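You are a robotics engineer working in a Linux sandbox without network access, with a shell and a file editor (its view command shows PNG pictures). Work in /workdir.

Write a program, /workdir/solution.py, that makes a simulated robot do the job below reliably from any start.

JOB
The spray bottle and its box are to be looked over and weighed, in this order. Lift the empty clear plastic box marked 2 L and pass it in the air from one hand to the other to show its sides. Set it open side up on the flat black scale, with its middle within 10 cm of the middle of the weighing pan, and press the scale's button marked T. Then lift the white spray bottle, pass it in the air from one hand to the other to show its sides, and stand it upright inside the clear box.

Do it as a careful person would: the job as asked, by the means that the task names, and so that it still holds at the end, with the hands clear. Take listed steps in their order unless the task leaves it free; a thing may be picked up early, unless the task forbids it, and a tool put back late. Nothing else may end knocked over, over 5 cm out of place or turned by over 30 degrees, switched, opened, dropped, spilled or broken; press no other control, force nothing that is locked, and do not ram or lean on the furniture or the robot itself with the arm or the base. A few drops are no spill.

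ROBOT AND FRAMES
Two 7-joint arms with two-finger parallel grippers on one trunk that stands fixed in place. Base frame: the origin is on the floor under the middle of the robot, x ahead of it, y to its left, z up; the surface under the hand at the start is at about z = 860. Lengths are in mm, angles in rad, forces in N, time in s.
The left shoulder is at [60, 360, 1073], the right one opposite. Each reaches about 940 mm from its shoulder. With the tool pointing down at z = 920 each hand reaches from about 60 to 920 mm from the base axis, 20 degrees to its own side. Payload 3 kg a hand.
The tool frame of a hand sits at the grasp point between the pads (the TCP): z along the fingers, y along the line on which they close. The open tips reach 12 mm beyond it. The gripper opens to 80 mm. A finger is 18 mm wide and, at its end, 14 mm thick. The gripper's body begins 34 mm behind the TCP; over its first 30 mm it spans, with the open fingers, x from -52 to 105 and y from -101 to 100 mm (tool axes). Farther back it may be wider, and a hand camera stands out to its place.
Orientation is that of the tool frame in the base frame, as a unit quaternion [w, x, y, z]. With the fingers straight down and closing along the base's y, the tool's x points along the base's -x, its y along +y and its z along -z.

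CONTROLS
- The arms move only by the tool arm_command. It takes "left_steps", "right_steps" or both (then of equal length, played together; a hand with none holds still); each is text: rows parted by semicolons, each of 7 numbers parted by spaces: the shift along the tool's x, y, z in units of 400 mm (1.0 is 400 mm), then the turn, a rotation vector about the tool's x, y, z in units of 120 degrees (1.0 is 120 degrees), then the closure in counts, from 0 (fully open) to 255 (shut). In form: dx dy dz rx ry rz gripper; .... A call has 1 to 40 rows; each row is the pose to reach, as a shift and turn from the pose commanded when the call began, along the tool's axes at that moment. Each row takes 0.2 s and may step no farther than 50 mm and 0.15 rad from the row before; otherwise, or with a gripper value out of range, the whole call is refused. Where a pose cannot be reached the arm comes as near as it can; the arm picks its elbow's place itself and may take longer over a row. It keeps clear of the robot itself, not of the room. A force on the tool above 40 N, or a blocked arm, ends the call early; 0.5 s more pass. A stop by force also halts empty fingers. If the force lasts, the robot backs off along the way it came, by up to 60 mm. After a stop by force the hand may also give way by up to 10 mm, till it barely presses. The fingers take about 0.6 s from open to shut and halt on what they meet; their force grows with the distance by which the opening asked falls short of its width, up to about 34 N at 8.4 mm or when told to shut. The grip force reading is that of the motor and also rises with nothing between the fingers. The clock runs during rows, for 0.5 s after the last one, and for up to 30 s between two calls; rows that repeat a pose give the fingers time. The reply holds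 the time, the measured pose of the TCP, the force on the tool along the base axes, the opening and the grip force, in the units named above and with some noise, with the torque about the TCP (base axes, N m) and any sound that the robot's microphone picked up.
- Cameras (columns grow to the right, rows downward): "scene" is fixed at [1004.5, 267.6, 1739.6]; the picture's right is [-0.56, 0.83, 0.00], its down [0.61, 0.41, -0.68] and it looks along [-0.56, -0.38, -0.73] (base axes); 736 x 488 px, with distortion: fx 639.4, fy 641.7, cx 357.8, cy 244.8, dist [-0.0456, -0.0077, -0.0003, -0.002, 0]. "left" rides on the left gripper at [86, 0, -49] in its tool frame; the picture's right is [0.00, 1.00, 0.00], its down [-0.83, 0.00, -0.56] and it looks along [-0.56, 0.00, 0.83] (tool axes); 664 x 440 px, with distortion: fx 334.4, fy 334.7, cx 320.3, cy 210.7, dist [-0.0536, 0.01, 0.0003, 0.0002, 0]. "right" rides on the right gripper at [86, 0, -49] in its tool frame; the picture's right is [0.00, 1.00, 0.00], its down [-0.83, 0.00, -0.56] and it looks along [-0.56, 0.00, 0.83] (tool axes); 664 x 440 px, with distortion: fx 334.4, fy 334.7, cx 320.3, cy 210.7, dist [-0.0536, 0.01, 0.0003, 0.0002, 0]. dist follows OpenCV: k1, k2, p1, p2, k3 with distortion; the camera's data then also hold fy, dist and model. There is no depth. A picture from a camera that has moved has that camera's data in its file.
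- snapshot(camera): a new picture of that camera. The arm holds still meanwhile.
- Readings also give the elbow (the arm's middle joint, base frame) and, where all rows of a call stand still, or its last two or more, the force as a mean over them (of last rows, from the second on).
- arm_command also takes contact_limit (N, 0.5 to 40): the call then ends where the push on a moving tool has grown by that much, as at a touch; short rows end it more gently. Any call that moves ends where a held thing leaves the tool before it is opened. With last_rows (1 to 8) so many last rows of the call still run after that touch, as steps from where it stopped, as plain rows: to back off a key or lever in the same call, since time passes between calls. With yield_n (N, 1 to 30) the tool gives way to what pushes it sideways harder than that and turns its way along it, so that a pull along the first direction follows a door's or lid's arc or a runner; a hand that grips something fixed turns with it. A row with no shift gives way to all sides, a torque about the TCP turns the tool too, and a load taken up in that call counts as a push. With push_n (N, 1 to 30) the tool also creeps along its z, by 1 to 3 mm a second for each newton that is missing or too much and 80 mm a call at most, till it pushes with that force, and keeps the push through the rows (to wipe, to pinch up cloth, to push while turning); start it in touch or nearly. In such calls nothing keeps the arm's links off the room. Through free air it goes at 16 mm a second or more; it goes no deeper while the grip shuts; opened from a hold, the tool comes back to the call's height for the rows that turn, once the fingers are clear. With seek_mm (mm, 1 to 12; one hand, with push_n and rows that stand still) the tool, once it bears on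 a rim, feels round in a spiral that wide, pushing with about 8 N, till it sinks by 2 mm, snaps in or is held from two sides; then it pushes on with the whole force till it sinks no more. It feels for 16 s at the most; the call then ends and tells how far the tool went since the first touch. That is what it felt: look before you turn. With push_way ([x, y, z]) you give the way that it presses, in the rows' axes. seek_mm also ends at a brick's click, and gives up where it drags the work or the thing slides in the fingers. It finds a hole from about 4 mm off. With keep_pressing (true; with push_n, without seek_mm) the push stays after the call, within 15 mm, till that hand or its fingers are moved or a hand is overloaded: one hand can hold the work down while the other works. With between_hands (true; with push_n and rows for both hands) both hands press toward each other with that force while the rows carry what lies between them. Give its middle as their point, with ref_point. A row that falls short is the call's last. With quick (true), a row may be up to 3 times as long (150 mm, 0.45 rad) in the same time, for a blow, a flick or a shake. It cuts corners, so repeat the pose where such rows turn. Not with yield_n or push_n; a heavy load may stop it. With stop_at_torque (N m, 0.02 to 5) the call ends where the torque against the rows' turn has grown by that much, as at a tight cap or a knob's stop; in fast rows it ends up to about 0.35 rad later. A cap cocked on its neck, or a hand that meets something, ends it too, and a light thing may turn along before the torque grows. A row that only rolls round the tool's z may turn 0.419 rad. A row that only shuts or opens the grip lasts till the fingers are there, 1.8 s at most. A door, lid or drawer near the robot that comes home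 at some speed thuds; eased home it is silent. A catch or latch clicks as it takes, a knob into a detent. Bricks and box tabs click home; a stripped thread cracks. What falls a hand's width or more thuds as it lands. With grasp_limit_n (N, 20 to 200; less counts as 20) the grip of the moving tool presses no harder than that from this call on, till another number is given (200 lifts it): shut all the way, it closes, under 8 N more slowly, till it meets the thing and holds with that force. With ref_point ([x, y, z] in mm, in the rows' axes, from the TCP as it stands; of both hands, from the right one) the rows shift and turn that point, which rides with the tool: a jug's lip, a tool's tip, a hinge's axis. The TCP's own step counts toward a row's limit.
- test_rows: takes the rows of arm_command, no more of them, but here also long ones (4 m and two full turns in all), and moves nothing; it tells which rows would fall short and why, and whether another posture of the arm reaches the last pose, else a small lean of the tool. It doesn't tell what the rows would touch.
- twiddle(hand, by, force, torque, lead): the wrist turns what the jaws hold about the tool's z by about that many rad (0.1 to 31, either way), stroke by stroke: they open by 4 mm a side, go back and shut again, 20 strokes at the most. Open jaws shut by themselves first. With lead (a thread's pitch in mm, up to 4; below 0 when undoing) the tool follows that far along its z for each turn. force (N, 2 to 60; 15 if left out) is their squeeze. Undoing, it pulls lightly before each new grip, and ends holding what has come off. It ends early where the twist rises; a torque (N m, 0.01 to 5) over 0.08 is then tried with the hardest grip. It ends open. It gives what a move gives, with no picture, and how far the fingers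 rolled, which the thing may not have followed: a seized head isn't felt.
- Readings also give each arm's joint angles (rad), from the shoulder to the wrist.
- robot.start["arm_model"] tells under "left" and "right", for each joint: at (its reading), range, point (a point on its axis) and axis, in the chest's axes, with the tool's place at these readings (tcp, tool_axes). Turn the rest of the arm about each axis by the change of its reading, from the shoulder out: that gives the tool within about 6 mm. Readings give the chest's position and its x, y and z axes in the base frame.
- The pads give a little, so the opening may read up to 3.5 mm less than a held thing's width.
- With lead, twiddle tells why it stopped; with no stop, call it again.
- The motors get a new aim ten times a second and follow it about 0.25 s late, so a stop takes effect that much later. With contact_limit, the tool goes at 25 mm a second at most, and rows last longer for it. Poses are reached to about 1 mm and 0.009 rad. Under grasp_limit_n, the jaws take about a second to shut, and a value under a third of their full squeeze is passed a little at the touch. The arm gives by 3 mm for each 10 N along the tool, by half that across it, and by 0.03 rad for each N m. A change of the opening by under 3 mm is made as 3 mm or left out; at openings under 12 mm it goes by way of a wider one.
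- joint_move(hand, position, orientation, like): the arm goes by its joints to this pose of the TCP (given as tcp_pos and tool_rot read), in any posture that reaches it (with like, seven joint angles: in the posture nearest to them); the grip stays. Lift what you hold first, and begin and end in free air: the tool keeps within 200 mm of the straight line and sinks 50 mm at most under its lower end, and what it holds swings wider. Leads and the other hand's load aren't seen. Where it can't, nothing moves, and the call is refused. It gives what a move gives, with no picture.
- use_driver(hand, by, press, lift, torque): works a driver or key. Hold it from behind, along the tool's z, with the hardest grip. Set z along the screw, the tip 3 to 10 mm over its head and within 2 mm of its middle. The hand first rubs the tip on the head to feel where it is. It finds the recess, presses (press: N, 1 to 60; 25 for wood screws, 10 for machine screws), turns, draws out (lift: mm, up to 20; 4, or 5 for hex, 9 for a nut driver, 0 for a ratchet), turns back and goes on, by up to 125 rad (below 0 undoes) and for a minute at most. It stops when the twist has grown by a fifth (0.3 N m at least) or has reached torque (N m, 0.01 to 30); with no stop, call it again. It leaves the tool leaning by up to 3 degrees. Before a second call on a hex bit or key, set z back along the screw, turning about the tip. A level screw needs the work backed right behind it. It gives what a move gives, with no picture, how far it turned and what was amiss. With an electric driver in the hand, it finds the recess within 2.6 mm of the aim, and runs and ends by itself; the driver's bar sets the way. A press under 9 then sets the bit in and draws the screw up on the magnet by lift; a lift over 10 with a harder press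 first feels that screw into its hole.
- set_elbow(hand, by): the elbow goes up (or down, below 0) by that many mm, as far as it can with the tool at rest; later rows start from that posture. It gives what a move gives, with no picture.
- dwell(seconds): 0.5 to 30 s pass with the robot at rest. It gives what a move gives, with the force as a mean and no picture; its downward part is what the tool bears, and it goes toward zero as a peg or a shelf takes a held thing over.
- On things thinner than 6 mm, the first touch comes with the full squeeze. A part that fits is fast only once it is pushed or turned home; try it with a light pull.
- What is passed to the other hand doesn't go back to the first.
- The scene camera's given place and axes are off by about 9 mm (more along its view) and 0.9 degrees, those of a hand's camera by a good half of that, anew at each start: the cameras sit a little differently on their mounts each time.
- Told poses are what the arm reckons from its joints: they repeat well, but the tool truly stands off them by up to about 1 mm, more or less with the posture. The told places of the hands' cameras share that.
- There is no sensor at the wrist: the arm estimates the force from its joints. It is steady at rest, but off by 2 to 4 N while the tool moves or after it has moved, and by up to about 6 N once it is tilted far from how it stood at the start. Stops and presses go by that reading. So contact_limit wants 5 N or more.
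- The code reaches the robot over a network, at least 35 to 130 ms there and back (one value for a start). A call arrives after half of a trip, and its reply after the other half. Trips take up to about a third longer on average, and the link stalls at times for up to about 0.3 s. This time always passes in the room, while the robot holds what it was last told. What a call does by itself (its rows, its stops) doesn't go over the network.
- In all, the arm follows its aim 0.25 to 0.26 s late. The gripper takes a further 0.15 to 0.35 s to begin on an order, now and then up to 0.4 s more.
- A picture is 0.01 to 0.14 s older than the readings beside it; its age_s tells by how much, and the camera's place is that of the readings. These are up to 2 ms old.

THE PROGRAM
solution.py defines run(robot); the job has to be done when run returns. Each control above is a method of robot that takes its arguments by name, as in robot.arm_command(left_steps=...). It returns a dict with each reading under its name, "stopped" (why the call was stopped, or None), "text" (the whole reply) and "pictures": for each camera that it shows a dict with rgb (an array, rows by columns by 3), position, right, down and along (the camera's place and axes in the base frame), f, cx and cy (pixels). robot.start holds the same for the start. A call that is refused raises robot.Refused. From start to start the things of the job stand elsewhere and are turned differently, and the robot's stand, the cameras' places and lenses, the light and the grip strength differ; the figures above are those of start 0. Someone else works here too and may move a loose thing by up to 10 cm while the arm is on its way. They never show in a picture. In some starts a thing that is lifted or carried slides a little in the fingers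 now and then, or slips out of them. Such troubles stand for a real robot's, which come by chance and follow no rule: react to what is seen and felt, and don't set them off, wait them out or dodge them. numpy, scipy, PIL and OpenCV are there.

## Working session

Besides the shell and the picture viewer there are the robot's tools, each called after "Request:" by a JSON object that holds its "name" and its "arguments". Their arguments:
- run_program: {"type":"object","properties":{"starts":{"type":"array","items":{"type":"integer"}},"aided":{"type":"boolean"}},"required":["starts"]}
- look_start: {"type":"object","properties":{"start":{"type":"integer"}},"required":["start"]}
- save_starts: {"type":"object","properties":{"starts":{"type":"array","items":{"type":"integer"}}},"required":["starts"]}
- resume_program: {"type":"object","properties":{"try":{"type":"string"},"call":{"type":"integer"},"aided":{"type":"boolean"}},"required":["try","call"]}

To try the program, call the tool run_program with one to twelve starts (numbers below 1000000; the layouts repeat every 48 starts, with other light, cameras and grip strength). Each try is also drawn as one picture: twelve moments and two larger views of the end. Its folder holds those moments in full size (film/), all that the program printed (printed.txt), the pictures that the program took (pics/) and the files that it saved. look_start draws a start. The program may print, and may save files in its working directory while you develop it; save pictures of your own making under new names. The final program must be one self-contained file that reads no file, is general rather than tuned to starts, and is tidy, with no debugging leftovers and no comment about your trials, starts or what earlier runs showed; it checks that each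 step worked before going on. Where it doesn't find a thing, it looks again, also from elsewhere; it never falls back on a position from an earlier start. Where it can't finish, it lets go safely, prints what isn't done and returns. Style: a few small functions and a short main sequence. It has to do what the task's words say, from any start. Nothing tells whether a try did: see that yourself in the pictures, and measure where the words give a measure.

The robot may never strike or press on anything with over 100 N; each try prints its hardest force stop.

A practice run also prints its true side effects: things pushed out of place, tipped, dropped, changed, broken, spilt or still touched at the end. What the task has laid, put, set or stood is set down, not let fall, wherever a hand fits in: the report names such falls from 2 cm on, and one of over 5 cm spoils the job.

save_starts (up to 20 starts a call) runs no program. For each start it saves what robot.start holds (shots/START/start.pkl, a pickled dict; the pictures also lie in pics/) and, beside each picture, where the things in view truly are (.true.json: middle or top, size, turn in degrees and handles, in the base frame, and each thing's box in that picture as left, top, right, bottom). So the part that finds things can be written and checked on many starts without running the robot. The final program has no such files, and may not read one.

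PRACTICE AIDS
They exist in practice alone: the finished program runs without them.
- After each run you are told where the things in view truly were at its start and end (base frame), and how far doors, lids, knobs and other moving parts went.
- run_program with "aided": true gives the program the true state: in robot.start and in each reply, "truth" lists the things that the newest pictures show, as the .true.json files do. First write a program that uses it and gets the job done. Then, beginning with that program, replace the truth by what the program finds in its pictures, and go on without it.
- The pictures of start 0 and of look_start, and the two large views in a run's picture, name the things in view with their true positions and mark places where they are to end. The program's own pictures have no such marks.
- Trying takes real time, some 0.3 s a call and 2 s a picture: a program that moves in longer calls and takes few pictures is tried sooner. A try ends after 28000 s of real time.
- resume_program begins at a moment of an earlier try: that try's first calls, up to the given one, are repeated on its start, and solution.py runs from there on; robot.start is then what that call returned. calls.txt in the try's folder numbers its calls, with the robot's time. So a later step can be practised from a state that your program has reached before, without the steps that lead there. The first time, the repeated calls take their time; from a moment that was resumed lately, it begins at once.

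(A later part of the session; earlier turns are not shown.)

```bash
cd /workdir; grep -H -E "Trouble|Done|Not done|Could" runs/012_*/printed.txt | cut -c1-220; echo; sed -n '/STEP pass_bottle/,$p' runs/012_start77/printed.txt | cut -c1-200
```

```text
runs/012_start54/printed.txt:Done: the bottle stands in the tared box on the scale.
runs/012_start63/printed.txt:Done: the bottle stands in the tared box on the scale.
runs/012_start74/printed.txt:Done: the bottle stands in the tared box on the scale.
runs/012_start77/printed.txt:Trouble while trying to pass the bottle from the right hand to the left: the bottle is not to be seen in the right hand
runs/012_start77/printed.txt:Trouble while trying to pass the bottle from the right hand to the left: the bottle is not to be seen in the right hand
runs/012_start77/printed.txt:Trouble while trying to pass the bottle from the right hand to the left: the bottle is not to be seen in the right hand
runs/012_start77/printed.txt:Trouble while trying to pass the bottle from the right hand to the left: the bottle is not to be seen in the right hand
runs/012_start77/printed.txt:Trouble while trying to pass the bottle from the right hand to the left: the bottle is not to be seen in the right hand
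runs/012_start77/printed.txt:Trouble while trying to pass the bottle from the right hand to the left: the bottle is not to be seen in the right hand
runs/012_start77/printed.txt:Trouble while trying to pass the bottle from the right hand to the left: the bottle is not to be seen in the right hand
runs/012_start77/printed.txt:Trouble while trying to pass the bottle from the right hand to the left: the bottle is not to be seen in the right hand
runs/012_start77/printed.txt:Could not clear the hands: something is in the way under the bottle
runs/012_start77/printed.txt:Not done: pass the bottle from the right hand to the left; stand the bottle in the box; see the bottle upright in the box, with the hands clear
runs/012_start90/printed.txt:Trouble while trying to pass the box from the left hand to the right: the left hand did not get to its place
runs/012_start90/printed.txt:Done: the bottle stands in the tared box on the scale.
runs/012_start95/printed.txt:Trouble while trying to stand the bottle out of the way to the scale: the bottle slipped out of the right hand
runs/012_start95/printed.txt:Trouble while trying to stand the bottle out of the way to the scale: the right hand missed the bottle
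runs/012_start95/printed.txt:Done: the bottle stands in the tared box on the scale.

STEP pass_bottle
  r 144.5 [ 530 -720 1267] e4/0.2 Fz -0.7 op 79.8 q -0.4 0.6 -1.0 1.2 1.5 2.4 -2.0  
  l 149.1 [ 505 -205 1307] e2/0.4 Fz -2.4 op 80.2 q 0.5 0.4 0.5 1.0 -0.0 1.4 -0.5  
FIT v19 bottle (574 -603 860 y-110 t0.0) -> (574 -607 860 y-110 t0.0) q0.50/0.50 true [573.0, -607.0, 995.0] y70.0 t0 ERR [-0.4 -3.   0. ]
  r 151.9 [ 530 -719  994] e4/0.2 Fz 0.7 op 79.8 q -0.3 0.9 -1.0 1.5 1.4 2.2 -2.5  
FIT v20 bottle (574 -607 860 y-110 t0.0) -> (574 -607 860 y-111 t0.0) q0.44/0.44 true [573.0, -607.0, 995.0] y70.0 t0 ERR [-0.6 -3.2  0. ]
  r 157.1 [ 566 -625  957] e3/0.4 Fz -0.2 op 79.8 q -0.0 0.8 -1.0 1.8 1.4 2.0 -2.6 14 
  r 158.8 [ 566 -626  957] e3/0.4 Fz -0.2 op 54.7 q -0.0 0.8 -1.0 1.8 1.4 2.0 -2.6  
  r 161.0 [ 565 -626  997] e3/0.3 Fz -8.3 op 54.7 q -0.0 0.7 -1.0 1.8 1.4 2.1 -2.5  
  l 165.3 [ 441  369 1299] e2/0.6 Fz -1.9 op 80.2 q -0.0 -0.5 0.0 2.0 0.0 1.7 -0.0  
  r 167.3 [ 565 -626 1057] e3/0.3 Fz -9.4 op 54.7 q 0.0 0.6 -1.0 1.8 1.4 2.1 -2.4  
  r 172.4 [ 542 -108 1058] e2/0.3 Fz -8.5 op 52.1 q 1.0 0.0 -0.8 2.3 1.4 1.2 -2.3  
  r 173.9 [ 542 -100 1060] e1/0.3 Fz -9.2 op 52.1 q 1.0 0.0 -0.8 2.3 1.5 1.2 -2.3  
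  l 178.8 [ 647   72 1267] e2/0.3 Fz -2.4 op 80.2 q 0.3 0.5 0.0 0.9 0.5 1.8 -1.8  
FIT v21 bottle (543 -79 960 y-90 t0.2) -> (544 -75 946 y-90 t8.4) q0.11/0.11 true [543.0, -42.0, 1050.0] y90.0 t63 ERR [ -1.9 -17.   30.1]
FIT v21 bottle (543 -79 960 y-90 t0.2) -> (532 -67 919 y-93 t6.3) q0.14/0.14 true [543.0, -42.0, 1050.0] y90.0 t63 ERR [  2.6 -22.5   2.9]
Trouble while trying to pass the bottle from the right hand to the left: the bottle is not to be seen in the right hand
  l 184.0 [ 440  369 1299] e2/0.3 Fz -0.5 op 80.2 q -0.0 -0.5 -0.0 2.0 0.0 1.7 -0.0  
STEP pass_bottle
  l 189.0 [ 646   72 1267] e1/0.4 Fz -1.6 op 80.2 q 0.3 0.5 0.0 0.9 0.5 1.9 -1.8  
FIT v22 bottle (542 -79 960 y-90 t0.2) -> (544 -75 945 y-90 t8.1) q0.10/0.10 true [543.0, -42.0, 1050.0] y90.0 t63 ERR [ -2.1 -17.1  29.5]
FIT v22 bottle (542 -79 960 y-90 t0.2) -> (533 -65 918 y-93 t6.1) q0.14/0.14 true [543.0, -42.0, 1050.0] y90.0 t63 ERR [  3.4 -21.6   2.6]
Trouble while trying to pass the bottle from the right hand to the left: the bottle is not to be seen in the right hand
  l 194.2 [ 440  369 1298] e2/0.2 Fz -1.5 op 80.2 q -0.0 -0.5 0.0 2.0 0.0 1.7 -0.0  
STEP pass_bottle
  l 199.2 [ 647   71 1266] e2/0.4 Fz -1.9 op 80.2 q 0.3 0.5 0.0 0.9 0.5 1.9 -1.8  
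FIT v23 bottle (543 -80 960 y-90 t0.2) -> (544 -76 946 y-90 t8.6) q0.10/0.10 true [543.0, -42.0, 1050.0] y90.0 t63 ERR [ -2. -18.  30.]
FIT v23 bottle (543 -80 960 y-90 t0.2) -> (534 -56 921 y-92 t6.1) q0.16/0.16 true [543.0, -42.0, 1050.0] y90.0 t63 ERR [  5.2 -16.2   5.5]
Trouble while trying to pass the bottle from the right hand to the left: the bottle is not to be seen in the right hand
  l 204.4 [ 441  368 1298] e3/0.5 Fz -1.3 op 80.2 q 0.0 -0.5 -0.0 2.0 -0.0 1.7 -0.0  
STEP pass_bottle
  l 209.5 [ 647   71 1267] e2/0.4 Fz -1.8 op 80.2 q 0.3 0.5 -0.0 0.9 0.5 1.9 -1.8  
FIT v24 bottle (543 -80 960 y-90 t0.2) -> (544 -75 946 y-90 t8.2) q0.11/0.11 true [543.0, -43.0, 1050.0] y90.0 t63 ERR [ -1.9 -16.2  29.6]
FIT v24 bottle (543 -80 960 y-90 t0.2) -> (533 -63 919 y-92 t5.9) q0.15/0.15 true [543.0, -43.0, 1050.0] y90.0 t63 ERR [  3.5 -19.1   3.5]
Trouble while trying to pass the bottle from the right hand to the left: the bottle is not to be seen in the right hand
  l 214.7 [ 440  369 1299] e1/0.4 Fz 0.8 op 80.2 q 0.0 -0.5 -0.1 2.0 -0.0 1.7 0.0  
STEP pass_bottle
  l 219.7 [ 646   71 1267] e2/0.1 Fz -2.0 op 80.2 q 0.3 0.5 -0.1 0.9 0.5 1.9 -1.8  
FIT v25 bottle (542 -80 960 y-90 t0.2) -> (547 -87 953 y-91 t1.0) q0.08/0.08 true [543.0, -42.0, 1045.0] y89.0 t66 ERR [  2.  -48.   43.1]
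FIT v25 bottle (542 -80 960 y-90 t0.2) -> (532 -60 915 y-90 t5.6) q0.16/0.16 true [543.0, -42.0, 1045.0] y89.0 t66 ERR [  2.1 -21.5   4.8]
Trouble while trying to pass the bottle from the right hand to the left: the bottle is not to be seen in the right hand
  l 224.8 [ 441  368 1299] e2/0.5 Fz -1.2 op 80.2 q 0.1 -0.5 -0.1 2.0 -0.0 1.7 0.0  
STEP pass_bottle
  l 229.8 [ 646   71 1268] e2/0.4 Fz -1.7 op 80.2 q 0.3 0.5 -0.1 0.9 0.5 1.9 -1.8  
FIT v26 bottle (542 -80 960 y-90 t0.2) -> (545 -75 945 y-89 t8.1) q0.10/0.10 true [543.0, -42.0, 1045.0] y89.0 t66 ERR [ -1.8 -18.   34.3]
FIT v26 bottle (542 -80 960 y-90 t0.2) -> (534 -57 920 y-92 t6.1) q0.18/0.18 true [543.0, -42.0, 1045.0] y89.0 t66 ERR [  5.5 -17.    9.2]
Trouble while trying to pass the bottle from the right hand to the left: the bottle is not to be seen in the right hand
  l 235.0 [ 441  368 1299] e2/0.3 Fz -0.8 op 80.2 q 0.1 -0.5 -0.1 2.0 -0.0 1.7 0.0  
STEP pass_bottle
  l 240.1 [ 647   71 1267] e2/0.3 Fz -2.2 op 80.2 q 0.4 0.5 -0.1 0.9 0.5 1.9 -1.8  
FIT v27 bottle (542 -80 960 y-90 t0.2) -> (548 -89 953 y-91 t2.2) q0.07/0.07 true [543.0, -42.0, 1045.0] y89.0 t66 ERR [  2.1 -46.   43. ]
FIT v27 bottle (542 -80 960 y-90 t0.2) -> (532 -58 915 y-90 t5.5) q0.14/0.14 true [543.0, -42.0, 1045.0] y89.0 t66 ERR [  2.4 -20.5   4.5]
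Trouble while trying to pass the bottle from the right hand to the left: the bottle is not to be seen in the right hand
  l 245.3 [ 441  368 1299] e2/0.5 Fz -0.9 op 80.2 q 0.1 -0.5 -0.1 2.0 -0.0 1.7 0.0  
STEP pass_bottle
  l 250.4 [ 646   71 1267] e2/0.3 Fz -1.7 op 80.2 q 0.4 0.5 -0.1 0.9 0.6 1.9 -1.8  
FIT v28 bottle (543 -80 960 y-90 t0.2) -> (544 -73 944 y-90 t7.8) q0.11/0.11 true [543.0, -42.0, 1045.0] y89.0 t66 ERR [ -2.1 -16.7  33.6]
FIT v28 bottle (543 -80 960 y-90 t0.2) -> (534 -56 921 y-92 t6.4) q0.17/0.17 true [543.0, -42.0, 1045.0] y89.0 t66 ERR [  6.  -15.7  10.2]
Trouble while trying to pass the bottle from the right hand to the left: the bottle is not to be seen in the right hand
  r 255.1 [ 542 -100  977] e27/0.3 Fz -6.2 op 51.3 q 0.9 0.2 -0.7 2.3 1.6 1.3 -2.5 6 stopped in row 18 (right hand): TOUCH
  r 256.3 [ 542 -100  977] e29/0.1 Fz -4.8 op 51.3 q 0.9 0.2 -0.7 2.3 1.6 1.3 -2.5 9 stopped in row 3 (right hand): TOUCH
  r 259.0 [ 543 -100 1009] e1/0.2 Fz -8.7 op 51.3 q 0.9 0.2 -0.7 2.3 1.5 1.3 -2.4  
Could not clear the hands: something is in the way under the bottle
Not done: pass the bottle from the right hand to the left; stand the bottle in the box; see the bottle upright in the box, with the hands clear
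                                                                                                                                                                                                        
```

View /workdir/runs/012_start77/film.png

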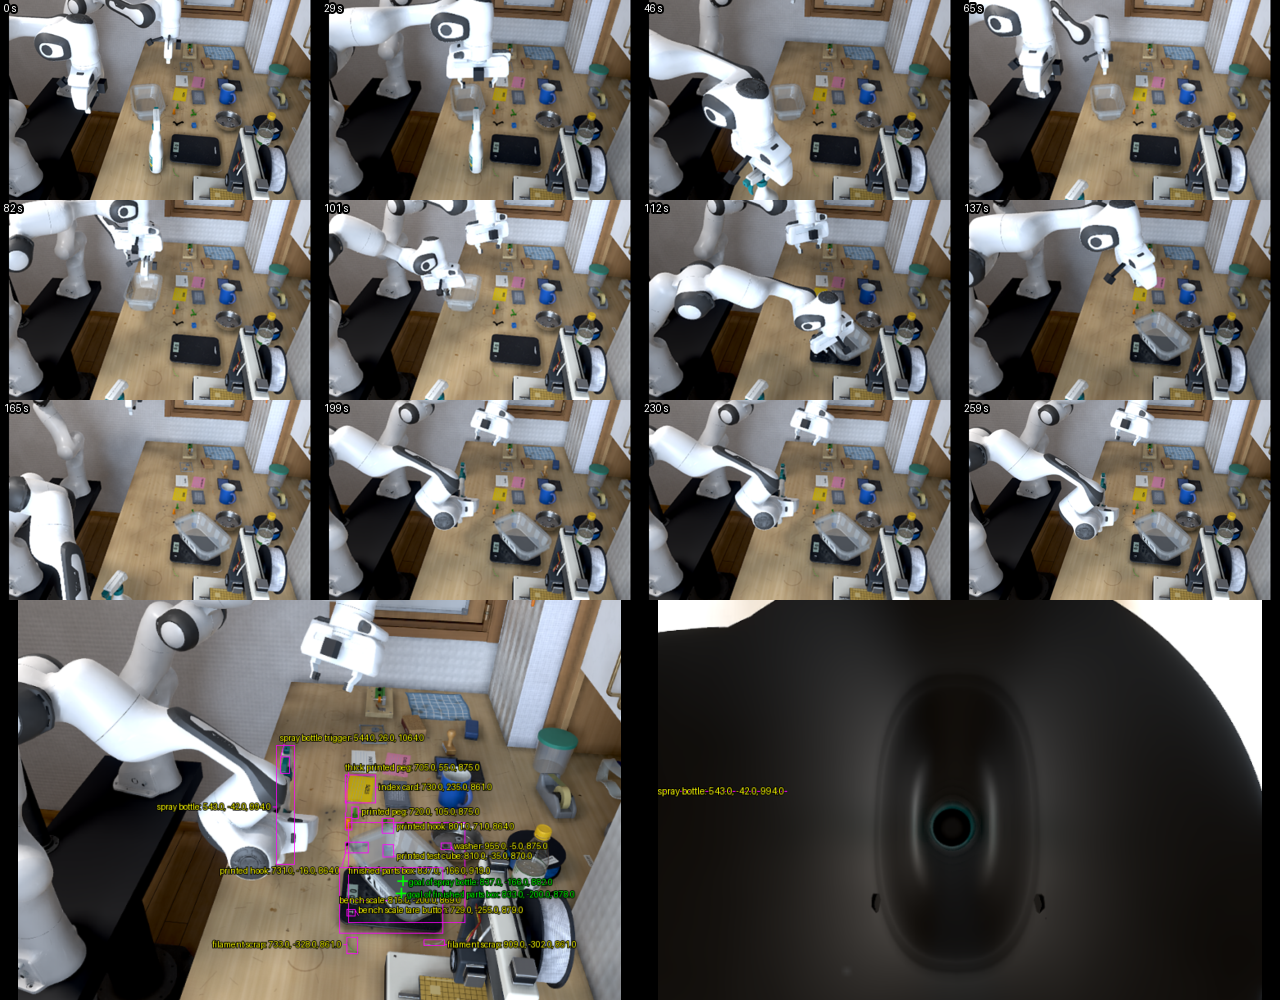

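```bash
cd /workdir && sed -n '/STEP clear_way/,/STEP pass_box/p' runs/012_start95/printed.txt | cut -c1-200; echo ======90; sed -n '/STEP pass_box/,/STEP set_box/p' runs/012_start90/printed.txt | cut -c1-200; echo =====74; grep -n -B6 -A6 -E "above|force on" runs/012_start74/printed.txt | cut -c1-220; grep -n -i "stop" runs/012_start74/calls.txt | cut -c1-200
```

```text
STEP clear_way
  r 29.7 [ 367   80 1269] e1/0.1 Fz -0.8 op 80.0 q 0.3 -0.1 0.7 1.6 0.0 1.6 1.6  
FIT v8 bottle (367 80 860 y140 t0.0) -> (369 80 860 y140 t0.0) q0.81/0.81 true [365.0, 83.0, 995.0] y-40.0 t0 ERR [ 1.4 -0.8  0. ]
  r 31.7 [ 367   80 1224] e1/0.1 Fz 0.5 op 80.0 q 0.3 -0.1 0.7 1.8 0.1 1.5 1.6  
FIT v9 bottle (369 80 860 y140 t0.0) -> (369 80 860 y140 t0.0) q0.82/0.82 true [365.0, 83.0, 995.0] y-40.0 t0 ERR [ 1.4 -1.   0. ]
  r 37.0 [ 370   80 1113] e1/0.2 Fz -0.4 op 80.0 q 0.3 -0.1 0.7 2.0 0.1 1.2 1.6 14 
  r 39.2 [ 370   80 1113] e1/0.1 Fz -0.4 op 24.1 q 0.3 -0.1 0.7 2.0 0.1 1.2 1.6  
  r 40.9 [ 369   80 1151] e3/0.1 Fz -0.6 op 0.0 q 0.3 -0.1 0.7 1.9 0.1 1.3 1.6  stopped in row 7 (right hand): the held thing left the tool
Trouble while trying to stand the bottle out of the way to the scale: the bottle slipped out of the right hand
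  l 43.3 [ 440  370 1299] e1/0.3 Fz -0.4 op 80.0 q -0.1 -0.5 0.1 2.0 0.0 1.7 -0.1  
  r 45.3 [ 369   80 1151] e0/0.1 Fz 0.5 op 79.8 q 0.3 -0.1 0.7 1.9 0.1 1.3 1.6  
  r 47.7 [ 369   80 1270] e0/0.1 Fz 0.1 op 79.8 q 0.3 -0.1 0.7 1.6 0.0 1.6 1.6  
  r 51.5 [ 440 -371 1300] e1/0.2 Fz 1.0 op 79.8 q 0.1 -0.5 -0.1 2.0 -0.1 1.7 0.0  
STEP clear_way
  r 55.3 [ 369   81 1270] e1/0.3 Fz -1.3 op 79.8 q 0.2 -0.1 0.7 1.6 0.0 1.6 1.6  
FIT v10 bottle (369 80 897 y140 t0.1) -> (363 82 897 y140 t0.1) q0.42/0.42 true [365.0, 81.0, 995.0] y-40.0 t0 ERR [-4.3  2.7 36.8]
  r 57.1 [ 370   81 1260] e1/0.2 Fz -0.6 op 79.8 q 0.2 -0.1 0.7 1.6 0.0 1.6 1.6  
FIT v11 bottle (363 82 897 y140 t0.1) -> (363 81 897 y140 t0.1) q0.36/0.36 true [365.0, 81.0, 995.0] y-40.0 t0 ERR [-4.1  1.7 36.8]
  r 62.4 [ 364   81 1151] e0/0.1 Fz 0.5 op 79.8 q 0.3 -0.1 0.7 2.0 0.1 1.3 1.6 14 
  r 64.4 [ 364   81 1150] e1/0.1 Fz 0.6 op 0.0 q 0.3 -0.1 0.7 2.0 0.1 1.3 1.6  
Trouble while trying to stand the bottle out of the way to the scale: the right hand missed the bottle
  r 66.4 [ 364   81 1150] e1/0.1 Fz 0.6 op 80.0 q 0.3 -0.1 0.7 2.0 0.1 1.3 1.6  
  r 68.8 [ 364   80 1271] e1/0.2 Fz 1.1 op 80.0 q 0.3 -0.1 0.7 1.6 0.0 1.6 1.6  
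  r 72.7 [ 440 -370 1300] e0/0.1 Fz 0.9 op 80.0 q 0.1 -0.5 -0.1 2.0 -0.1 1.7 0.0  
STEP clear_way
  r 76.7 [ 364   81 1270] e0/0.2 Fz 0.5 op 80.0 q 0.2 -0.1 0.7 1.6 0.1 1.6 1.6  
FIT v12 bottle (363 81 897 y140 t0.1) -> (363 80 897 y138 t0.1) q0.32/0.32 true [365.0, 81.0, 995.0] y-40.0 t0 ERR [-3.9  1.1 36.8]
DETECT v12 bottle (369 79 860 y140 t0.0) ['0.32/0.32', '0.81/0.81', '0.81/0.81', '0.81/0.81', '0.43/0.40', '0.69/0.69', '0.69/0.69', '0.68/0.68', '0.42/0.32'] true [365.0, 81.0, 995.0] y-40.0 t0
  r 79.3 [ 370   79 1270] e1/0.3 Fz -1.5 op 80.0 q 0.2 -0.1 0.7 1.6 0.0 1.6 1.6  
FIT v13 bottle (369 79 860 y140 t0.0) -> (369 79 860 y140 t0.0) q0.81/0.81 true [365.0, 81.0, 995.0] y-40.0 t0 ERR [1.4 0.  0. ]
  r 81.3 [ 369   79 1224] e1/0.3 Fz 1.0 op 80.0 q 0.2 -0.1 0.7 1.8 0.1 1.5 1.6  
FIT v14 bottle (369 79 860 y140 t0.0) -> (369 79 860 y140 t0.0) q0.82/0.82 true [365.0, 81.0, 995.0] y-40.0 t0 ERR [ 1.5 -0.1  0. ]
  r 86.6 [ 370   78 1114] e1/0.2 Fz 0.5 op 80.0 q 0.2 -0.1 0.7 2.0 0.1 1.2 1.6 14 
  r 88.6 [ 370   78 1114] e1/0.2 Fz 0.5 op 24.1 q 0.2 -0.1 0.7 2.0 0.1 1.2 1.6  
  r 90.8 [ 370   79 1154] e1/0.2 Fz -7.8 op 24.1 q 0.2 -0.1 0.7 1.9 0.1 1.3 1.6  
  r 95.8 [ 459 -448 1154] e1/0.1 Fz -8.1 op 24.1 q 0.2 -0.5 -0.4 2.3 -0.2 1.3 -1.0  
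  r 97.4 [ 476 -549 1154] e1/0.4 Fz -8.3 op 24.1 q 0.2 -0.4 -0.6 2.2 -0.2 1.3 -1.5  
  r 99.0 [ 477 -548 1139] e1/0.3 Fz -7.0 op 24.1 q 0.2 -0.4 -0.6 2.2 -0.2 1.2 -1.5  
  r 101.5 [ 476 -549 1114] e12/0.3 Fz -5.9 op 24.1 q 0.2 -0.4 -0.6 2.3 -0.2 1.2 -1.5 6 stopped in row 9 (right hand): TOUCH
  r 103.7 [ 476 -548 1114] e1/0.1 Fz 0.4 op 80.0 q 0.2 -0.4 -0.6 2.3 -0.2 1.2 -1.5  
  r 106.1 [ 476 -548 1234] e1/0.1 Fz -0.4 op 80.0 q 0.2 -0.4 -0.5 2.0 -0.2 1.5 -1.5  
FIT v15 bottle (475 -548 860 y-110 t0.0) -> (477 -549 860 y-110 t0.0) q0.81/0.81 true [475.0, -554.0, 995.0] y70.0 t0 ERR [ 0.9  1.5 -0. ]
  r 109.7 [ 440 -370 1301] e1/0.3 Fz -0.6 op 80.0 q 0.1 -0.5 -0.1 2.0 -0.0 1.7 0.0  
STEP pass_box
======90
STEP pass_box
  l 67.5 [ 408  351 1270] e0/0.2 Fz 1.1 op 80.0 q -0.3 -0.8 0.1 2.3 0.2 1.4 1.0  
FIT v11 box (535 294 860 y156 t0.0) -> (535 295 860 y157 t0.0) q0.57/0.50 true [537.0, 294.0, 901.0] y156.0 t0 ERR [-2.1  0.6 -0. ]
  l 70.5 [ 407  350 1028] e1/0.3 Fz 0.5 op 80.0 q -0.2 -0.7 0.2 2.9 0.3 0.8 0.9  
FIT v12 box (535 295 860 y157 t0.0) -> (533 293 860 y156 t0.0) q0.54/0.34 true [537.0, 294.0, 901.0] y156.0 t0 ERR [-3.8 -0.6 -0. ]
  l 75.3 [422 342 946] e26/0.4 Fz 3.3 op 80.0 q -0.2 -0.4 0.2 2.9 0.4 0.5 0.9 14 stopped in row 10 (left hand): TOUCH
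Trouble while trying to pass the box from the left hand to the right: the left hand did not get to its place
  l 76.7 [422 342 946] e1/0.0 Fz 3.5 op 80.0 q -0.2 -0.4 0.2 2.9 0.4 0.5 0.9  
  l 79.1 [ 401  351 1063] e0/0.3 Fz 0.8 op 80.0 q -0.2 -0.8 0.2 2.8 0.3 0.9 0.9  
  l 81.7 [ 402  352 1270] e2/0.3 Fz 1.8 op 80.0 q -0.2 -0.8 0.1 2.3 0.2 1.4 1.0  
  l 85.1 [ 442  371 1300] e2/0.5 Fz -0.5 op 80.0 q 0.0 -0.5 -0.0 2.0 -0.0 1.7 -0.0  
STEP pass_box
  l 88.5 [ 407  350 1270] e2/0.5 Fz 0.8 op 80.0 q -0.2 -0.8 0.1 2.3 0.2 1.4 1.0  
FIT v13 box (533 293 860 y156 t0.0) -> (521 285 860 y159 t0.0) q0.22/0.15 true [569.0, 266.0, 901.0] y156.0 t0 ERR [-47.6  18.8  -0. ]
DETECT v13 box None ['0.22/0.15', '0.60/0.42', '0.19/0.05', '0.20/0.17', '0.12/0.12', '0.43/0.12', '0.39/0.10', '0.16/0.16', '0.33/0.23'] true [569.0, 266.0, 901.0] y156.0 t0
  l 93.7 [ 442  371 1299] e2/0.6 Fz 0.6 op 80.0 q 0.0 -0.5 -0.0 2.0 -0.0 1.7 -0.0  
  l 95.9 [ 305  298 1318] e3/0.6 Fz 1.7 op 80.0 q 0.1 -0.9 0.1 2.2 0.1 1.8 0.1  
DETECT v14 box (571 266 860 y156 t0.0) ['0.56/0.56', '0.00/0.00', '0.23/0.23', '0.25/0.21', '0.41/0.41', '0.00/0.00', '0.00/0.00', '0.19/0.19'] true [569.0, 266.0, 901.0] y156.0 t0
  l 100.7 [ 446  325 1269] e3/0.5 Fz 2.6 op 80.0 q -0.3 -0.7 0.2 2.2 0.3 1.4 1.0  
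FIT v15 box (571 266 860 y156 t0.0) -> (568 266 860 y156 t0.0) q0.64/0.52 true [569.0, 266.0, 901.0] y156.0 t0 ERR [-0.6  0.1  0. ]
  l 103.9 [ 444  324 1027] e1/0.6 Fz 1.5 op 80.0 q -0.2 -0.6 0.3 2.8 0.4 0.8 1.0  
FIT v16 box (568 266 860 y156 t0.0) -> (568 265 860 y156 t0.0) q0.56/0.34 true [569.0, 266.0, 901.0] y156.0 t0 ERR [-1. -1.  0.]
  l 109.2 [460 312 920] e1/0.5 Fz 1.1 op 80.0 q -0.2 -0.2 0.4 2.8 0.4 0.4 1.0 14 
  l 111.6 [460 312 920] e1/0.7 Fz 3.0 op 17.2 q -0.2 -0.2 0.4 2.8 0.4 0.4 1.0  
  l 113.8 [460 312 959] e1/0.5 Fz -2.4 op 17.2 q -0.2 -0.3 0.4 2.8 0.4 0.5 1.0  
  l 116.0 [ 460  312 1020] e1/0.7 Fz -1.6 op 17.2 q -0.3 -0.5 0.4 2.7 0.4 0.7 1.0  
  l 119.5 [ 544  148 1019] e2/0.5 Fz -1.1 op 17.2 q -0.0 -0.0 0.4 2.3 0.3 0.9 0.2  
  r 123.6 [ 544  -26 1223] e1/0.2 Fz -0.3 op 80.0 q 0.5 0.1 0.1 1.5 -0.1 1.6 -0.9  
FIT v17 box (544 31 959 y90 t0.4) -> (544 29 962 y90 t0.9) q0.65/0.65 true [546.0, 32.0, 1002.0] y90.0 t1 ERR [-1.5 -2.4  1. ]
FIT v17 box (544 31 959 y90 t0.4) -> (545 29 962 y90 t0.9) q0.65/0.65 true [546.0, 32.0, 1002.0] y90.0 t1 ERR [-1.5 -2.3  0.9]
  r 126.1 [ 456   -3 1109] e1/0.1 Fz 0.4 op 80.0 q 0.6 -0.1 0.2 2.2 -0.2 1.0 -0.7  
  r 130.5 [ 474   -5 1020] e1/0.3 Fz 1.1 op 80.0 q 0.5 -0.0 0.2 2.3 -0.2 0.8 -0.7 14 
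  r 132.7 [ 474   -5 1020] e1/0.6 Fz 1.1 op 2.8 q 0.5 -0.0 0.2 2.3 -0.2 0.8 -0.7  
  l 134.8 [ 544  148 1019] e1/0.7 Fz 1.2 op 79.8 q -0.0 -0.0 0.4 2.3 0.3 0.9 0.2  
  l 137.2 [ 545  170 1136] e2/0.6 Fz 0.4 op 79.8 q -0.1 -0.2 0.3 2.1 0.3 1.2 0.2  
STEP set_box
=====74
61-FIT v16 box (740 -70 878 y126 t0.0) -> (738 -72 878 y126 t0.0) q0.65/0.65 true [739.0, -71.0, 919.0] y-54.0 t0 ERR [-1.2 -0.9  0. ]
62-  l 130.0 [ 439  370 1301] e1/0.2 Fz 0.1 op 80.2 q -0.0 -0.5 -0.0 2.0 -0.0 1.7 -0.0  
63-STEP press_tare
64-  r 134.0 [ 614 -165 1007] e2/1.3 Fz 0.7 op 0.0 q 0.3 0.1 0.0 2.2 0.1 0.6 -0.4  
65-FIT v17 scale (735 -98 860 y1 t0.0) -> (738 -99 860 y0 t0.0) q0.42/0.35 true [733.0, -100.0, 878.0] ERR [ 4.6  0.7 -0. ]
66-  r 139.0 [ 638 -151  910] e1/1.4 Fz 1.5 op 0.0 q 0.4 0.3 -0.0 2.1 0.1 0.5 -0.4 14 
67:  r 141.5 [ 637 -152  893] e9/1.3 Fz 3.7 op 0.4 q 0.4 0.4 -0.0 2.1 0.1 0.4 -0.4 8 stopped in row 10 (right hand): the force on the tool passed its limit at 40 N (the readings are from after the stop)
68-  HEARD : click
69-stops so far: 1, the hardest at 40 N
70-stopped in row 10 (right hand): the
71-  r 143.6 [ 616 -168 1006] e1/0.3 Fz -1.1 op 0.0 q 0.3 0.1 -0.0 2.2 0.1 0.6 -0.4  
72-FIT v18 scale (738 -99 860 y0 t0.0) -> (738 -99 860 y0 t0.0) q0.45/0.39 true [733.0, -100.0, 878.0] ERR [ 4.8  1.  -0. ]
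73-  r 146.7 [ 617 -168 1269] e1/0.4 Fz -1.6 op 0.0 q 0.3 -0.0 -0.0 1.7 0.1 1.3 -0.3  
```

```bash
cd /workdir && for s in 63 90 95 74 54; do echo == $s; sed -n '/STEP pass_bottle/,$p' runs/012_start$s/printed.txt | cut -c1-150 | grep -E "FIT|TOUCH|STEP|DETECT" | sed -e 's/true \[[^]]*\]//' ; done
```

```text
== 63
STEP pass_bottle
FIT v20 bottle (577 -598 860 y-110 t0.0) -> (577 -602 860 y-112 t0.0) q0.43/0.43  y70.0 t0 ERR [ 1.7 -3.1 -0. ]
FIT v21 bottle (577 -602 860 y-112 t0.0) -> (577 -602 860 y-110 t0.0) q0.42/0.42  y70.0 t0 ERR [ 2.3 -3.4 -0. ]
FIT v22 bottle (545 -79 958 y-90 t0.1) -> (545 -77 960 y-88 t0.5) q0.51/0.51  y91.0 t0 ERR [-0.3 -1.5  1.1]
FIT v22 bottle (545 -79 958 y-90 t0.1) -> (534 -88 960 y-88 t2.9) q0.51/0.51  y91.0 t0 ERR [-5.8 -7.2  1.1]
FIT v23 bottle (544 -80 959 y-90 t0.2) -> (545 -82 957 y-89 t0.6) q0.53/0.53  y89.0 t3 ERR [ -6.7 -10.4  -0.7]
FIT v23 bottle (544 -80 959 y-90 t0.2) -> (545 -83 957 y-89 t1.0) q0.52/0.52  y89.0 t3 ERR [ -7.1 -11.8  -1.2]
STEP stand_bottle
FIT v24 box (837 -170 878 y125 t0.0) -> (840 -171 878 y126 t0.0) q0.74/0.74  y-54.0 t0 ERR [ 1.7 -0.4  0. ]
FIT v25 bottle (827 -157 997 y-46 t0.5) -> (819 -148 997 y-46 t1.6) q0.68/0.68  y134.0 t2 ERR [ 1.4 -0.2  1.1]
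FIT v25 bottle (827 -157 997 y-46 t0.5) -> (819 -148 997 y-46 t1.4) q0.69/0.69  y134.0 t2 ERR [ 1.7 -0.   0.9]
FIT v26 bottle (827 -154 997 y-46 t0.4) -> (827 -153 997 y-46 t0.5) q0.67/0.67  y135.0 t1 ERR [2.6 0.4 0.6]
FIT v26 bottle (827 -154 997 y-46 t0.4) -> (827 -154 997 y-47 t0.5) q0.68/0.68  y135.0 t1 ERR [2.7 0.4 0.6]
FIT v26 box (840 -171 878 y126 t0.0) -> (840 -172 878 y126 t0.0) q0.63/0.63  y-54.0 t0 ERR [ 1.5 -0.6  0. ]
FIT v27 bottle (826 -156 912 y-46 t0.5) -> (830 -157 911 y-46 t0.7) q0.71/0.71  y136.0 t1 ERR [ 4.9  0.7 -0.8]
FIT v27 bottle (826 -156 912 y-46 t0.5) -> (831 -157 910 y-46 t0.8) q0.72/0.72  y136.0 t1 ERR [ 6.   1.4 -1.9]
  l 219.2 [ 817 -152 1135] e10/0.4 Fz -6.1 op 23.9 q 0.6 0.9 0.0 0.9 1.0 0.1 -1.1 6 stopped in row 11 (left hand): TOUCH
STEP check_end
FIT v28 bottle (828 -155 882 y-46 t0.0) -> (822 -156 882 y-47 t0.0) q0.58/0.58  y135.0 t0 ERR [1.7 0.5 0. ]
== 90
STEP pass_bottle
FIT v23 bottle (574 -602 860 y-109 t0.0) -> (573 -606 860 y-110 t0.0) q0.67/0.67  y70.0 t0 ERR [-0.3 -5.5  0. ]
FIT v24 bottle (573 -606 860 y-110 t0.0) -> (573 -606 860 y-111 t0.0) q0.59/0.59  y70.0 t0 ERR [ 0.2 -4.9  0. ]
FIT v25 bottle (542 -80 960 y-90 t0.3) -> (542 -77 962 y-89 t0.1) q0.62/0.62  y90.0 t0 ERR [-0.  -1.7 -0.2]
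FIT v25 bottle (542 -80 960 y-90 t0.3) -> (542 -77 962 y-89 t0.1) q0.62/0.62  y90.0 t0 ERR [ 0.3 -1.3  0.1]
STEP stand_bottle
FIT v26 box (837 -171 878 y125 t0.0) -> (838 -173 878 y126 t0.0) q0.71/0.71  y126.0 t0 ERR [-1.5 -1.5  0. ]
FIT v27 bottle (823 -156 994 y-46 t1.0) -> (823 -156 995 y-47 t0.8) q0.68/0.68  y134.0 t1 ERR [-0.1 -2.4  1.3]
FIT v27 bottle (823 -156 994 y-46 t1.0) -> (823 -156 996 y-47 t0.6) q0.68/0.68  y134.0 t1 ERR [-0.6 -2.7  1.7]
FIT v27 box (838 -173 878 y126 t0.0) -> (837 -173 878 y126 t0.0) q0.60/0.60  y126.0 t0 ERR [-1.7 -1.5  0. ]
FIT v28 bottle (824 -154 909 y-46 t0.8) -> (827 -154 907 y-47 t0.2) q0.72/0.72  y134.0 t1 ERR [ 1.4 -1.2  0.4]
FIT v28 bottle (824 -154 909 y-46 t0.8) -> (828 -154 907 y-47 t0.2) q0.72/0.72  y134.0 t1 ERR [ 1.5 -1.1  0.4]
  l 257.9 [ 816 -143 1135] e13/0.4 Fz 0.9 op 24.0 q 0.5 0.9 0.2 1.0 0.9 0.1 -1.0 6 stopped in row 9 (left hand): TOUCH
STEP check_end
FIT v29 bottle (826 -156 882 y-46 t0.0) -> (823 -155 882 y-46 t0.0) q0.61/0.61  y135.0 t0 ERR [ 0.1 -0.2  0. ]
== 95
STEP pass_bottle
FIT v24 bottle (477 -549 860 y-110 t0.0) -> (478 -552 860 y-110 t0.0) q0.76/0.76  y70.0 t0 ERR [ 2.2 -1.4 -0. ]
FIT v25 bottle (478 -552 860 y-110 t0.0) -> (479 -553 860 y-108 t0.0) q0.72/0.72  y70.0 t0 ERR [ 2.9 -2.3 -0. ]
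FIT v26 bottle (442 -79 957 y-90 t0.4) -> (443 -79 958 y-90 t0.5) q0.53/0.53  y89.0 t1 ERR [-0.5 -0.7  0.4]
FIT v26 bottle (442 -79 957 y-90 t0.4) -> (444 -79 959 y-91 t0.7) q0.54/0.54  y89.0 t1 ERR [0.6 0.2 1. ]
STEP stand_bottle
FIT v27 box (742 -121 878 y125 t0.0) -> (741 -121 878 y126 t0.0) q0.72/0.72  y-55.0 t0 ERR [-0.1 -1.1 -0. ]
FIT v28 bottle (726 -106 994 y-47 t0.4) -> (726 -106 996 y-47 t0.3) q0.72/0.72  y133.0 t0 ERR [ 0.7 -0.   0.5]
FIT v28 bottle (726 -106 994 y-47 t0.4) -> (727 -106 996 y-47 t0.4) q0.71/0.71  y133.0 t0 ERR [ 0.5 -0.3  0.6]
FIT v28 box (741 -121 878 y126 t0.0) -> (741 -121 878 y125 t0.0) q0.66/0.66  y-55.0 t0 ERR [-0.1 -0.7 -0. ]
FIT v29 bottle (726 -106 910 y-47 t0.3) -> (726 -106 911 y-47 t0.3) q0.67/0.67  y133.0 t1 ERR [-0.4 -0.6  1.8]
FIT v29 bottle (726 -106 910 y-47 t0.3) -> (726 -107 911 y-47 t0.3) q0.67/0.67  y133.0 t1 ERR [-0.6 -1.   2.1]
  l 267.5 [ 717  -93 1133] e14/0.3 Fz -7.6 op 24.1 q 0.6 0.5 0.1 1.5 1.9 0.1 -2.0 6 stopped in row 10 (left hand): TOUCH
STEP check_end
FIT v30 bottle (729 -105 882 y-46 t0.0) -> (727 -105 882 y-47 t0.0) q0.64/0.64  y134.0 t0 ERR [-0.   0.5 -0. ]
== 74
STEP pass_bottle
FIT v19 bottle (477 -499 860 y-109 t0.0) -> (476 -503 860 y-111 t0.0) q0.56/0.56  y70.0 t0 ERR [ 1.1 -3.4  0. ]
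FIT v20 bottle (476 -503 860 y-111 t0.0) -> (476 -505 860 y-110 t0.0) q0.51/0.51  y70.0 t0 ERR [ 0.9 -5.1  0. ]
FIT v21 bottle (448 -80 959 y-90 t0.2) -> (449 -77 960 y-88 t0.5) q0.47/0.47  y91.0 t1 ERR [-0.2 -2.7  0.3]
FIT v21 bottle (448 -80 959 y-90 t0.2) -> (437 -88 960 y-88 t2.9) q0.46/0.46  y91.0 t1 ERR [-5.9 -8.7 -0.3]
STEP stand_bottle
FIT v22 box (738 -72 878 y126 t0.0) -> (739 -73 878 y126 t0.0) q0.74/0.74  y-54.0 t0 ERR [ 0.2 -1.9  0. ]
FIT v23 bottle (725 -58 996 y-45 t0.3) -> (721 -66 996 y-46 t2.2) q0.59/0.59  y134.0 t1 ERR [-2.  -5.3  0.7]
FIT v23 bottle (725 -58 996 y-45 t0.3) -> (720 -66 996 y-46 t2.4) q0.58/0.58  y134.0 t1 ERR [-2.2 -5.3  0.7]
FIT v24 bottle (725 -58 997 y-46 t0.4) -> (720 -65 997 y-46 t2.4) q0.60/0.60  y135.0 t2 ERR [-4.1 -8.3 -0.1]
FIT v24 bottle (725 -58 997 y-46 t0.4) -> (719 -65 997 y-46 t2.5) q0.61/0.61  y135.0 t2 ERR [-4.4 -8.4 -0.1]
FIT v25 bottle (726 -58 997 y-46 t0.2) -> (723 -61 996 y-46 t1.2) q0.61/0.61  y136.0 t4 ERR [ -5.4 -10.5   0.5]
FIT v25 bottle (726 -58 997 y-46 t0.2) -> (735 -46 997 y-46 t3.2) q0.64/0.64  y136.0 t4 ERR [-0.6 -3.4  0.4]
FIT v25 box (739 -73 878 y126 t0.0) -> (740 -73 878 y127 t0.0) q0.60/0.60  y-54.0 t0 ERR [ 0.7 -1.7  0. ]
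FIT v26 bottle (726 -56 911 y-45 t0.4) -> (731 -53 910 y-45 t1.3) q0.68/0.68  y136.0 t1 ERR [ 3.3 -1.5 -0.7]
FIT v26 bottle (726 -56 911 y-45 t0.4) -> (732 -53 910 y-45 t1.3) q0.67/0.67  y136.0 t1 ERR [ 4.1 -1.1 -1.3]
  l 228.1 [ 715  -48 1136] e11/0.6 Fz -8.4 op 23.9 q 0.5 0.4 0.1 1.6 2.0 0.1 -2.1 6 stopped in row 10 (left hand): TOUCH
STEP check_end
FIT v27 bottle (727 -57 882 y-46 t0.0) -> (723 -56 882 y-45 t0.0) q0.52/0.52  y136.0 t0 ERR [ 1.8 -0.9  0. ]
== 54
STEP pass_bottle
FIT v19 bottle (475 -551 860 y-110 t0.0) -> (476 -554 860 y-110 t0.0) q0.43/0.43  y70.0 t0 ERR [ 1.6 -3.1  0. ]
FIT v20 bottle (476 -554 860 y-110 t0.0) -> (477 -555 860 y-109 t0.0) q0.42/0.42  y70.0 t0 ERR [ 2.3 -4.2  0. ]
FIT v21 bottle (444 -79 959 y-91 t0.5) -> (444 -76 961 y-89 t1.0) q0.45/0.45  y89.0 t0 ERR [-0.8 -1.9  0.6]
FIT v21 bottle (444 -79 959 y-91 t0.5) -> (432 -88 960 y-89 t2.4) q0.45/0.45  y89.0 t0 ERR [-6.7 -8.   0.2]
STEP stand_bottle
FIT v22 box (739 -121 878 y124 t0.0) -> (740 -123 878 y126 t0.0) q0.72/0.72  y125.0 t0 ERR [-0.2 -1.9  0. ]
FIT v23 bottle (728 -107 1000 y-47 t0.1) -> (727 -108 999 y-47 t0.7) q0.72/0.72  y133.0 t0 ERR [ 1.3 -1.1  1.3]
FIT v23 bottle (728 -107 1000 y-47 t0.1) -> (728 -108 999 y-48 t1.0) q0.72/0.72  y133.0 t0 ERR [ 2.  -0.9  1.1]
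FIT v23 box (740 -123 878 y126 t0.0) -> (740 -123 878 y126 t0.0) q0.62/0.62  y125.0 t0 ERR [-0.3 -1.9  0. ]
FIT v24 bottle (727 -107 915 y-46 t0.0) -> (729 -107 914 y-47 t0.4) q0.70/0.70  y135.0 t1 ERR [ 2.6 -1.4  0.1]
FIT v24 bottle (727 -107 915 y-46 t0.0) -> (729 -107 914 y-47 t0.5) q0.70/0.70  y135.0 t1 ERR [ 2.4 -1.4  0.2]
  l 222.1 [ 717  -97 1136] e13/0.7 Fz -4.7 op 24.0 q 0.6 0.5 0.1 1.5 1.9 0.1 -2.0 6 stopped in row 10 (left hand): TOUCH
STEP check_end
FIT v25 bottle (728 -107 882 y-46 t0.0) -> (726 -105 882 y-46 t0.0) q0.64/0.64  y136.0 t0 ERR [ 1.1 -0.5  0. ]
```

```bash
cd /workdir && for s in 63 77 90 95 74 54; do echo == $s; grep -E "TOUCH" runs/012_start$s/printed.txt | cut -c1-60; done; head -c 1500 runs/012_start77/calls.txt; ls runs/012_start77 runs/012_start77/film; sed -n '/STEP pass_box/,/STEP press/p' runs/012_start77/printed.txt | grep FIT | cut -c1-170;  python3 dev/lg.py 012_start77 9 20 21
```

```text
== 63
  r 46.9 [ 576 -598 1114] e12/0.2 Fz -7.4 op 23.9 q -0.2 0.0
  r 109.2 [ 804 -240  934] e9/0.9 Fz -1.2 op 2.9 q -0.1 0.7 
  r 131.7 [ 735 -251  893] e9/0.2 Fz 0.8 op 0.0 q 0.0 0.5 0.
  l 219.2 [ 817 -152 1135] e10/0.4 Fz -6.1 op 23.9 q 0.6 0.9
== 77
  r 50.8 [ 575 -601 1114] e12/0.4 Fz -3.7 op 23.9 q -0.1 0.0
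  r 109.6 [ 803 -236  938] e12/0.6 Fz 2.3 op 3.0 q -0.1 0.7 
  r 132.4 [ 737 -251  894] e10/0.4 Fz 3.8 op 0.0 q 0.0 0.5 0
  r 255.1 [ 542 -100  977] e27/0.3 Fz -6.2 op 51.3 q 0.9 0.2
  r 256.3 [ 542 -100  977] e29/0.1 Fz -4.8 op 51.3 q 0.9 0.2
== 90
  r 54.2 [ 574 -600 1114] e12/0.1 Fz -5.2 op 24.0 q -0.2 0.0
  l 75.3 [422 342 946] e26/0.4 Fz 3.3 op 80.0 q -0.2 -0.4 0.
  r 151.4 [ 804 -241  937] e11/0.8 Fz 0.4 op 2.8 q 0.1 0.7 0
  r 174.5 [ 733 -252  893] e8/0.4 Fz 2.0 op 0.0 q 0.2 0.5 -0
  l 257.9 [ 816 -143 1135] e13/0.4 Fz 0.9 op 24.0 q 0.5 0.9 
== 95
  r 101.5 [ 476 -549 1114] e12/0.3 Fz -5.9 op 24.1 q 0.2 -0.
  r 162.9 [ 705 -188  937] e10/1.1 Fz 1.5 op 2.9 q 0.2 0.4 0
  r 184.8 [ 631 -201  893] e9/1.1 Fz 4.1 op 0.0 q 0.2 0.3 0.
  l 267.5 [ 717  -93 1133] e14/0.3 Fz -7.6 op 24.1 q 0.6 0.5
== 74
  r 55.5 [ 476 -499 1114] e12/0.2 Fz -6.3 op 23.9 q -0.3 -0.
  r 119.3 [ 705 -140  936] e9/1.2 Fz 1.6 op 3.0 q 0.3 0.5 0.
  l 228.1 [ 715  -48 1136] e11/0.6 Fz -8.4 op 23.9 q 0.5 0.4
== 54
  r 53.6 [ 475 -548 1114] e12/0.4 Fz -6.5 op 24.0 q -0.2 -0.
  r 114.9 [ 705 -189  938] e12/0.1 Fz 1.9 op 3.0 q -0.1 0.4 
  r 138.0 [ 633 -200  893] e9/0.4 Fz 1.9 op 0.0 q -0.0 0.3 0
  l 222.1 [ 717  -97 1136] e13/0.7 Fz -4.7 op 24.0 q 0.6 0.5
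1 2.0 s arm_command
2 5.0 s arm_command
3 5.0 s snapshot
4 5.1 s snapshot
5 7.9 s arm_command
6 8.0 s snapshot
7 8.0 s snapshot
8 11.0 s arm_command
9 11.1 s snapshot
10 11.2 s snapshot
11 14.3 s arm_command
12 14.4 s snapshot
13 14.5 s snapshot
14 29.0 s arm_command
15 29.1 s snapshot
16 30.9 s arm_command
17 31.0 s snapshot
18 36.2 s arm_command
19 38.5 s arm_command
20 40.7 s arm_command
21 45.7 s arm_command
22 46.8 s arm_command
23 48.4 s arm_command
24 50.8 s arm_command
25 53.0 s arm_command
26 55.3 s arm_command
27 55.4 s snapshot
28 58.9 s arm_command
29 61.6 s arm_command
30 61.7 s snapshot
31 64.6 s arm_command
32 64.6 s snapshot
33 69.8 s arm_command
34 72.0 s arm_command
35 74.2 s arm_command
36 76.1 s arm_command
37 78.1 s arm_command
38 82.0 s arm_command
39 82.1 s snapshot
40 84.5 s arm_command
41 88.8 s arm_command
42 91.0 s arm_command
43 93.2 s arm_command
44 95.5 s arm_command
45 97.7 s arm_command
46 100.9 s arm_command
47 100.9 s snapshot
48 106.1 s arm_command
49 106.2 s snapshot
50 109.6 s arm_command
51 112.3 s arm_command
52 114.7 s arm_command
53 117.3 s arm_command
54 117.3 s snapshot
55 121.1 s arm_command
56 125.1 s arm_command
57 125.2 s snapshot
58 129.9 s arm_command
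59 132.4 s arm_command
60 134.4 s arm_command
61 134.4 s snapshot
62 137.3 s arm_command
63 140.2 s arm_command
64 144.5 s arm_command
65 149.1 s arm_command
66 149.1 s snapshot
67 151.9 s arm_command
68 152.0 s snapshot
69 157.1 s arm_command
70 158.8 s arm_command
71 161.0 s armruns/012_start77:
calls.txt
film
film.png
log.pkl
pics
printed.txt
solution.py

runs/012_start77/film:
00_0s.png
01_29s.png
02_46s.png
03_65s.png
04_82s.png
05_101s.png
06_112s.png
07_137s.png
08_165s.png
09_199s.png
10_230s.png
11_259s.png
FIT v11 box (557 75 860 y105 t0.0) -> (555 75 860 y105 t0.0) q0.68/0.42 true [557.0, 76.0, 901.0] y-75.0 t0 ERR [-2.  -0.5 -0. ]
FIT v12 box (555 75 860 y105 t0.0) -> (552 78 860 y105 t0.0) q0.48/0.21 true [557.0, 76.0, 901.0] y-75.0 t0 ERR [-4.8  1.7 -0. ]
FIT v13 box (547 29 961 y90 t0.2) -> (549 27 960 y90 t0.2) q0.61/0.61 true [550.0, 29.0, 1001.0] y-90.0 t0 ERR [-0.7 -1.7 -0.1]
FIT v13 box (547 29 961 y90 t0.2) -> (549 27 960 y90 t0.2) q0.61/0.61 true [550.0, 29.0, 1001.0] y-90.0 t0 ERR [-0.6 -1.6 -0.3]
FIT v14 scale (835 -200 860 y-0 t0.0) -> (833 -197 860 y1 t0.0) q0.76/0.76 true [833.0, -200.0, 878.0] ERR [0.5 3.1 0. ]
FIT v15 box (836 -166 931 y126 t0.2) -> (834 -165 927 y126 t0.9) q0.54/0.54 true [835.0, -165.0, 968.0] y-54.0 t1 ERR [-1.6  0.3 -0.3]
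FIT v15 box (836 -166 931 y126 t0.2) -> (833 -165 927 y126 t0.8) q0.53/0.53 true [835.0, -165.0, 968.0] y-54.0 t1 ERR [-1.7  0.3 -0.4]
FIT v16 box (838 -169 878 y126 t0.0) -> (836 -167 878 y126 t0.0) q0.68/0.68 true [837.0, -166.0, 919.0] y-54.0 t0 ERR [-0.7 -0.8  0. ]
```

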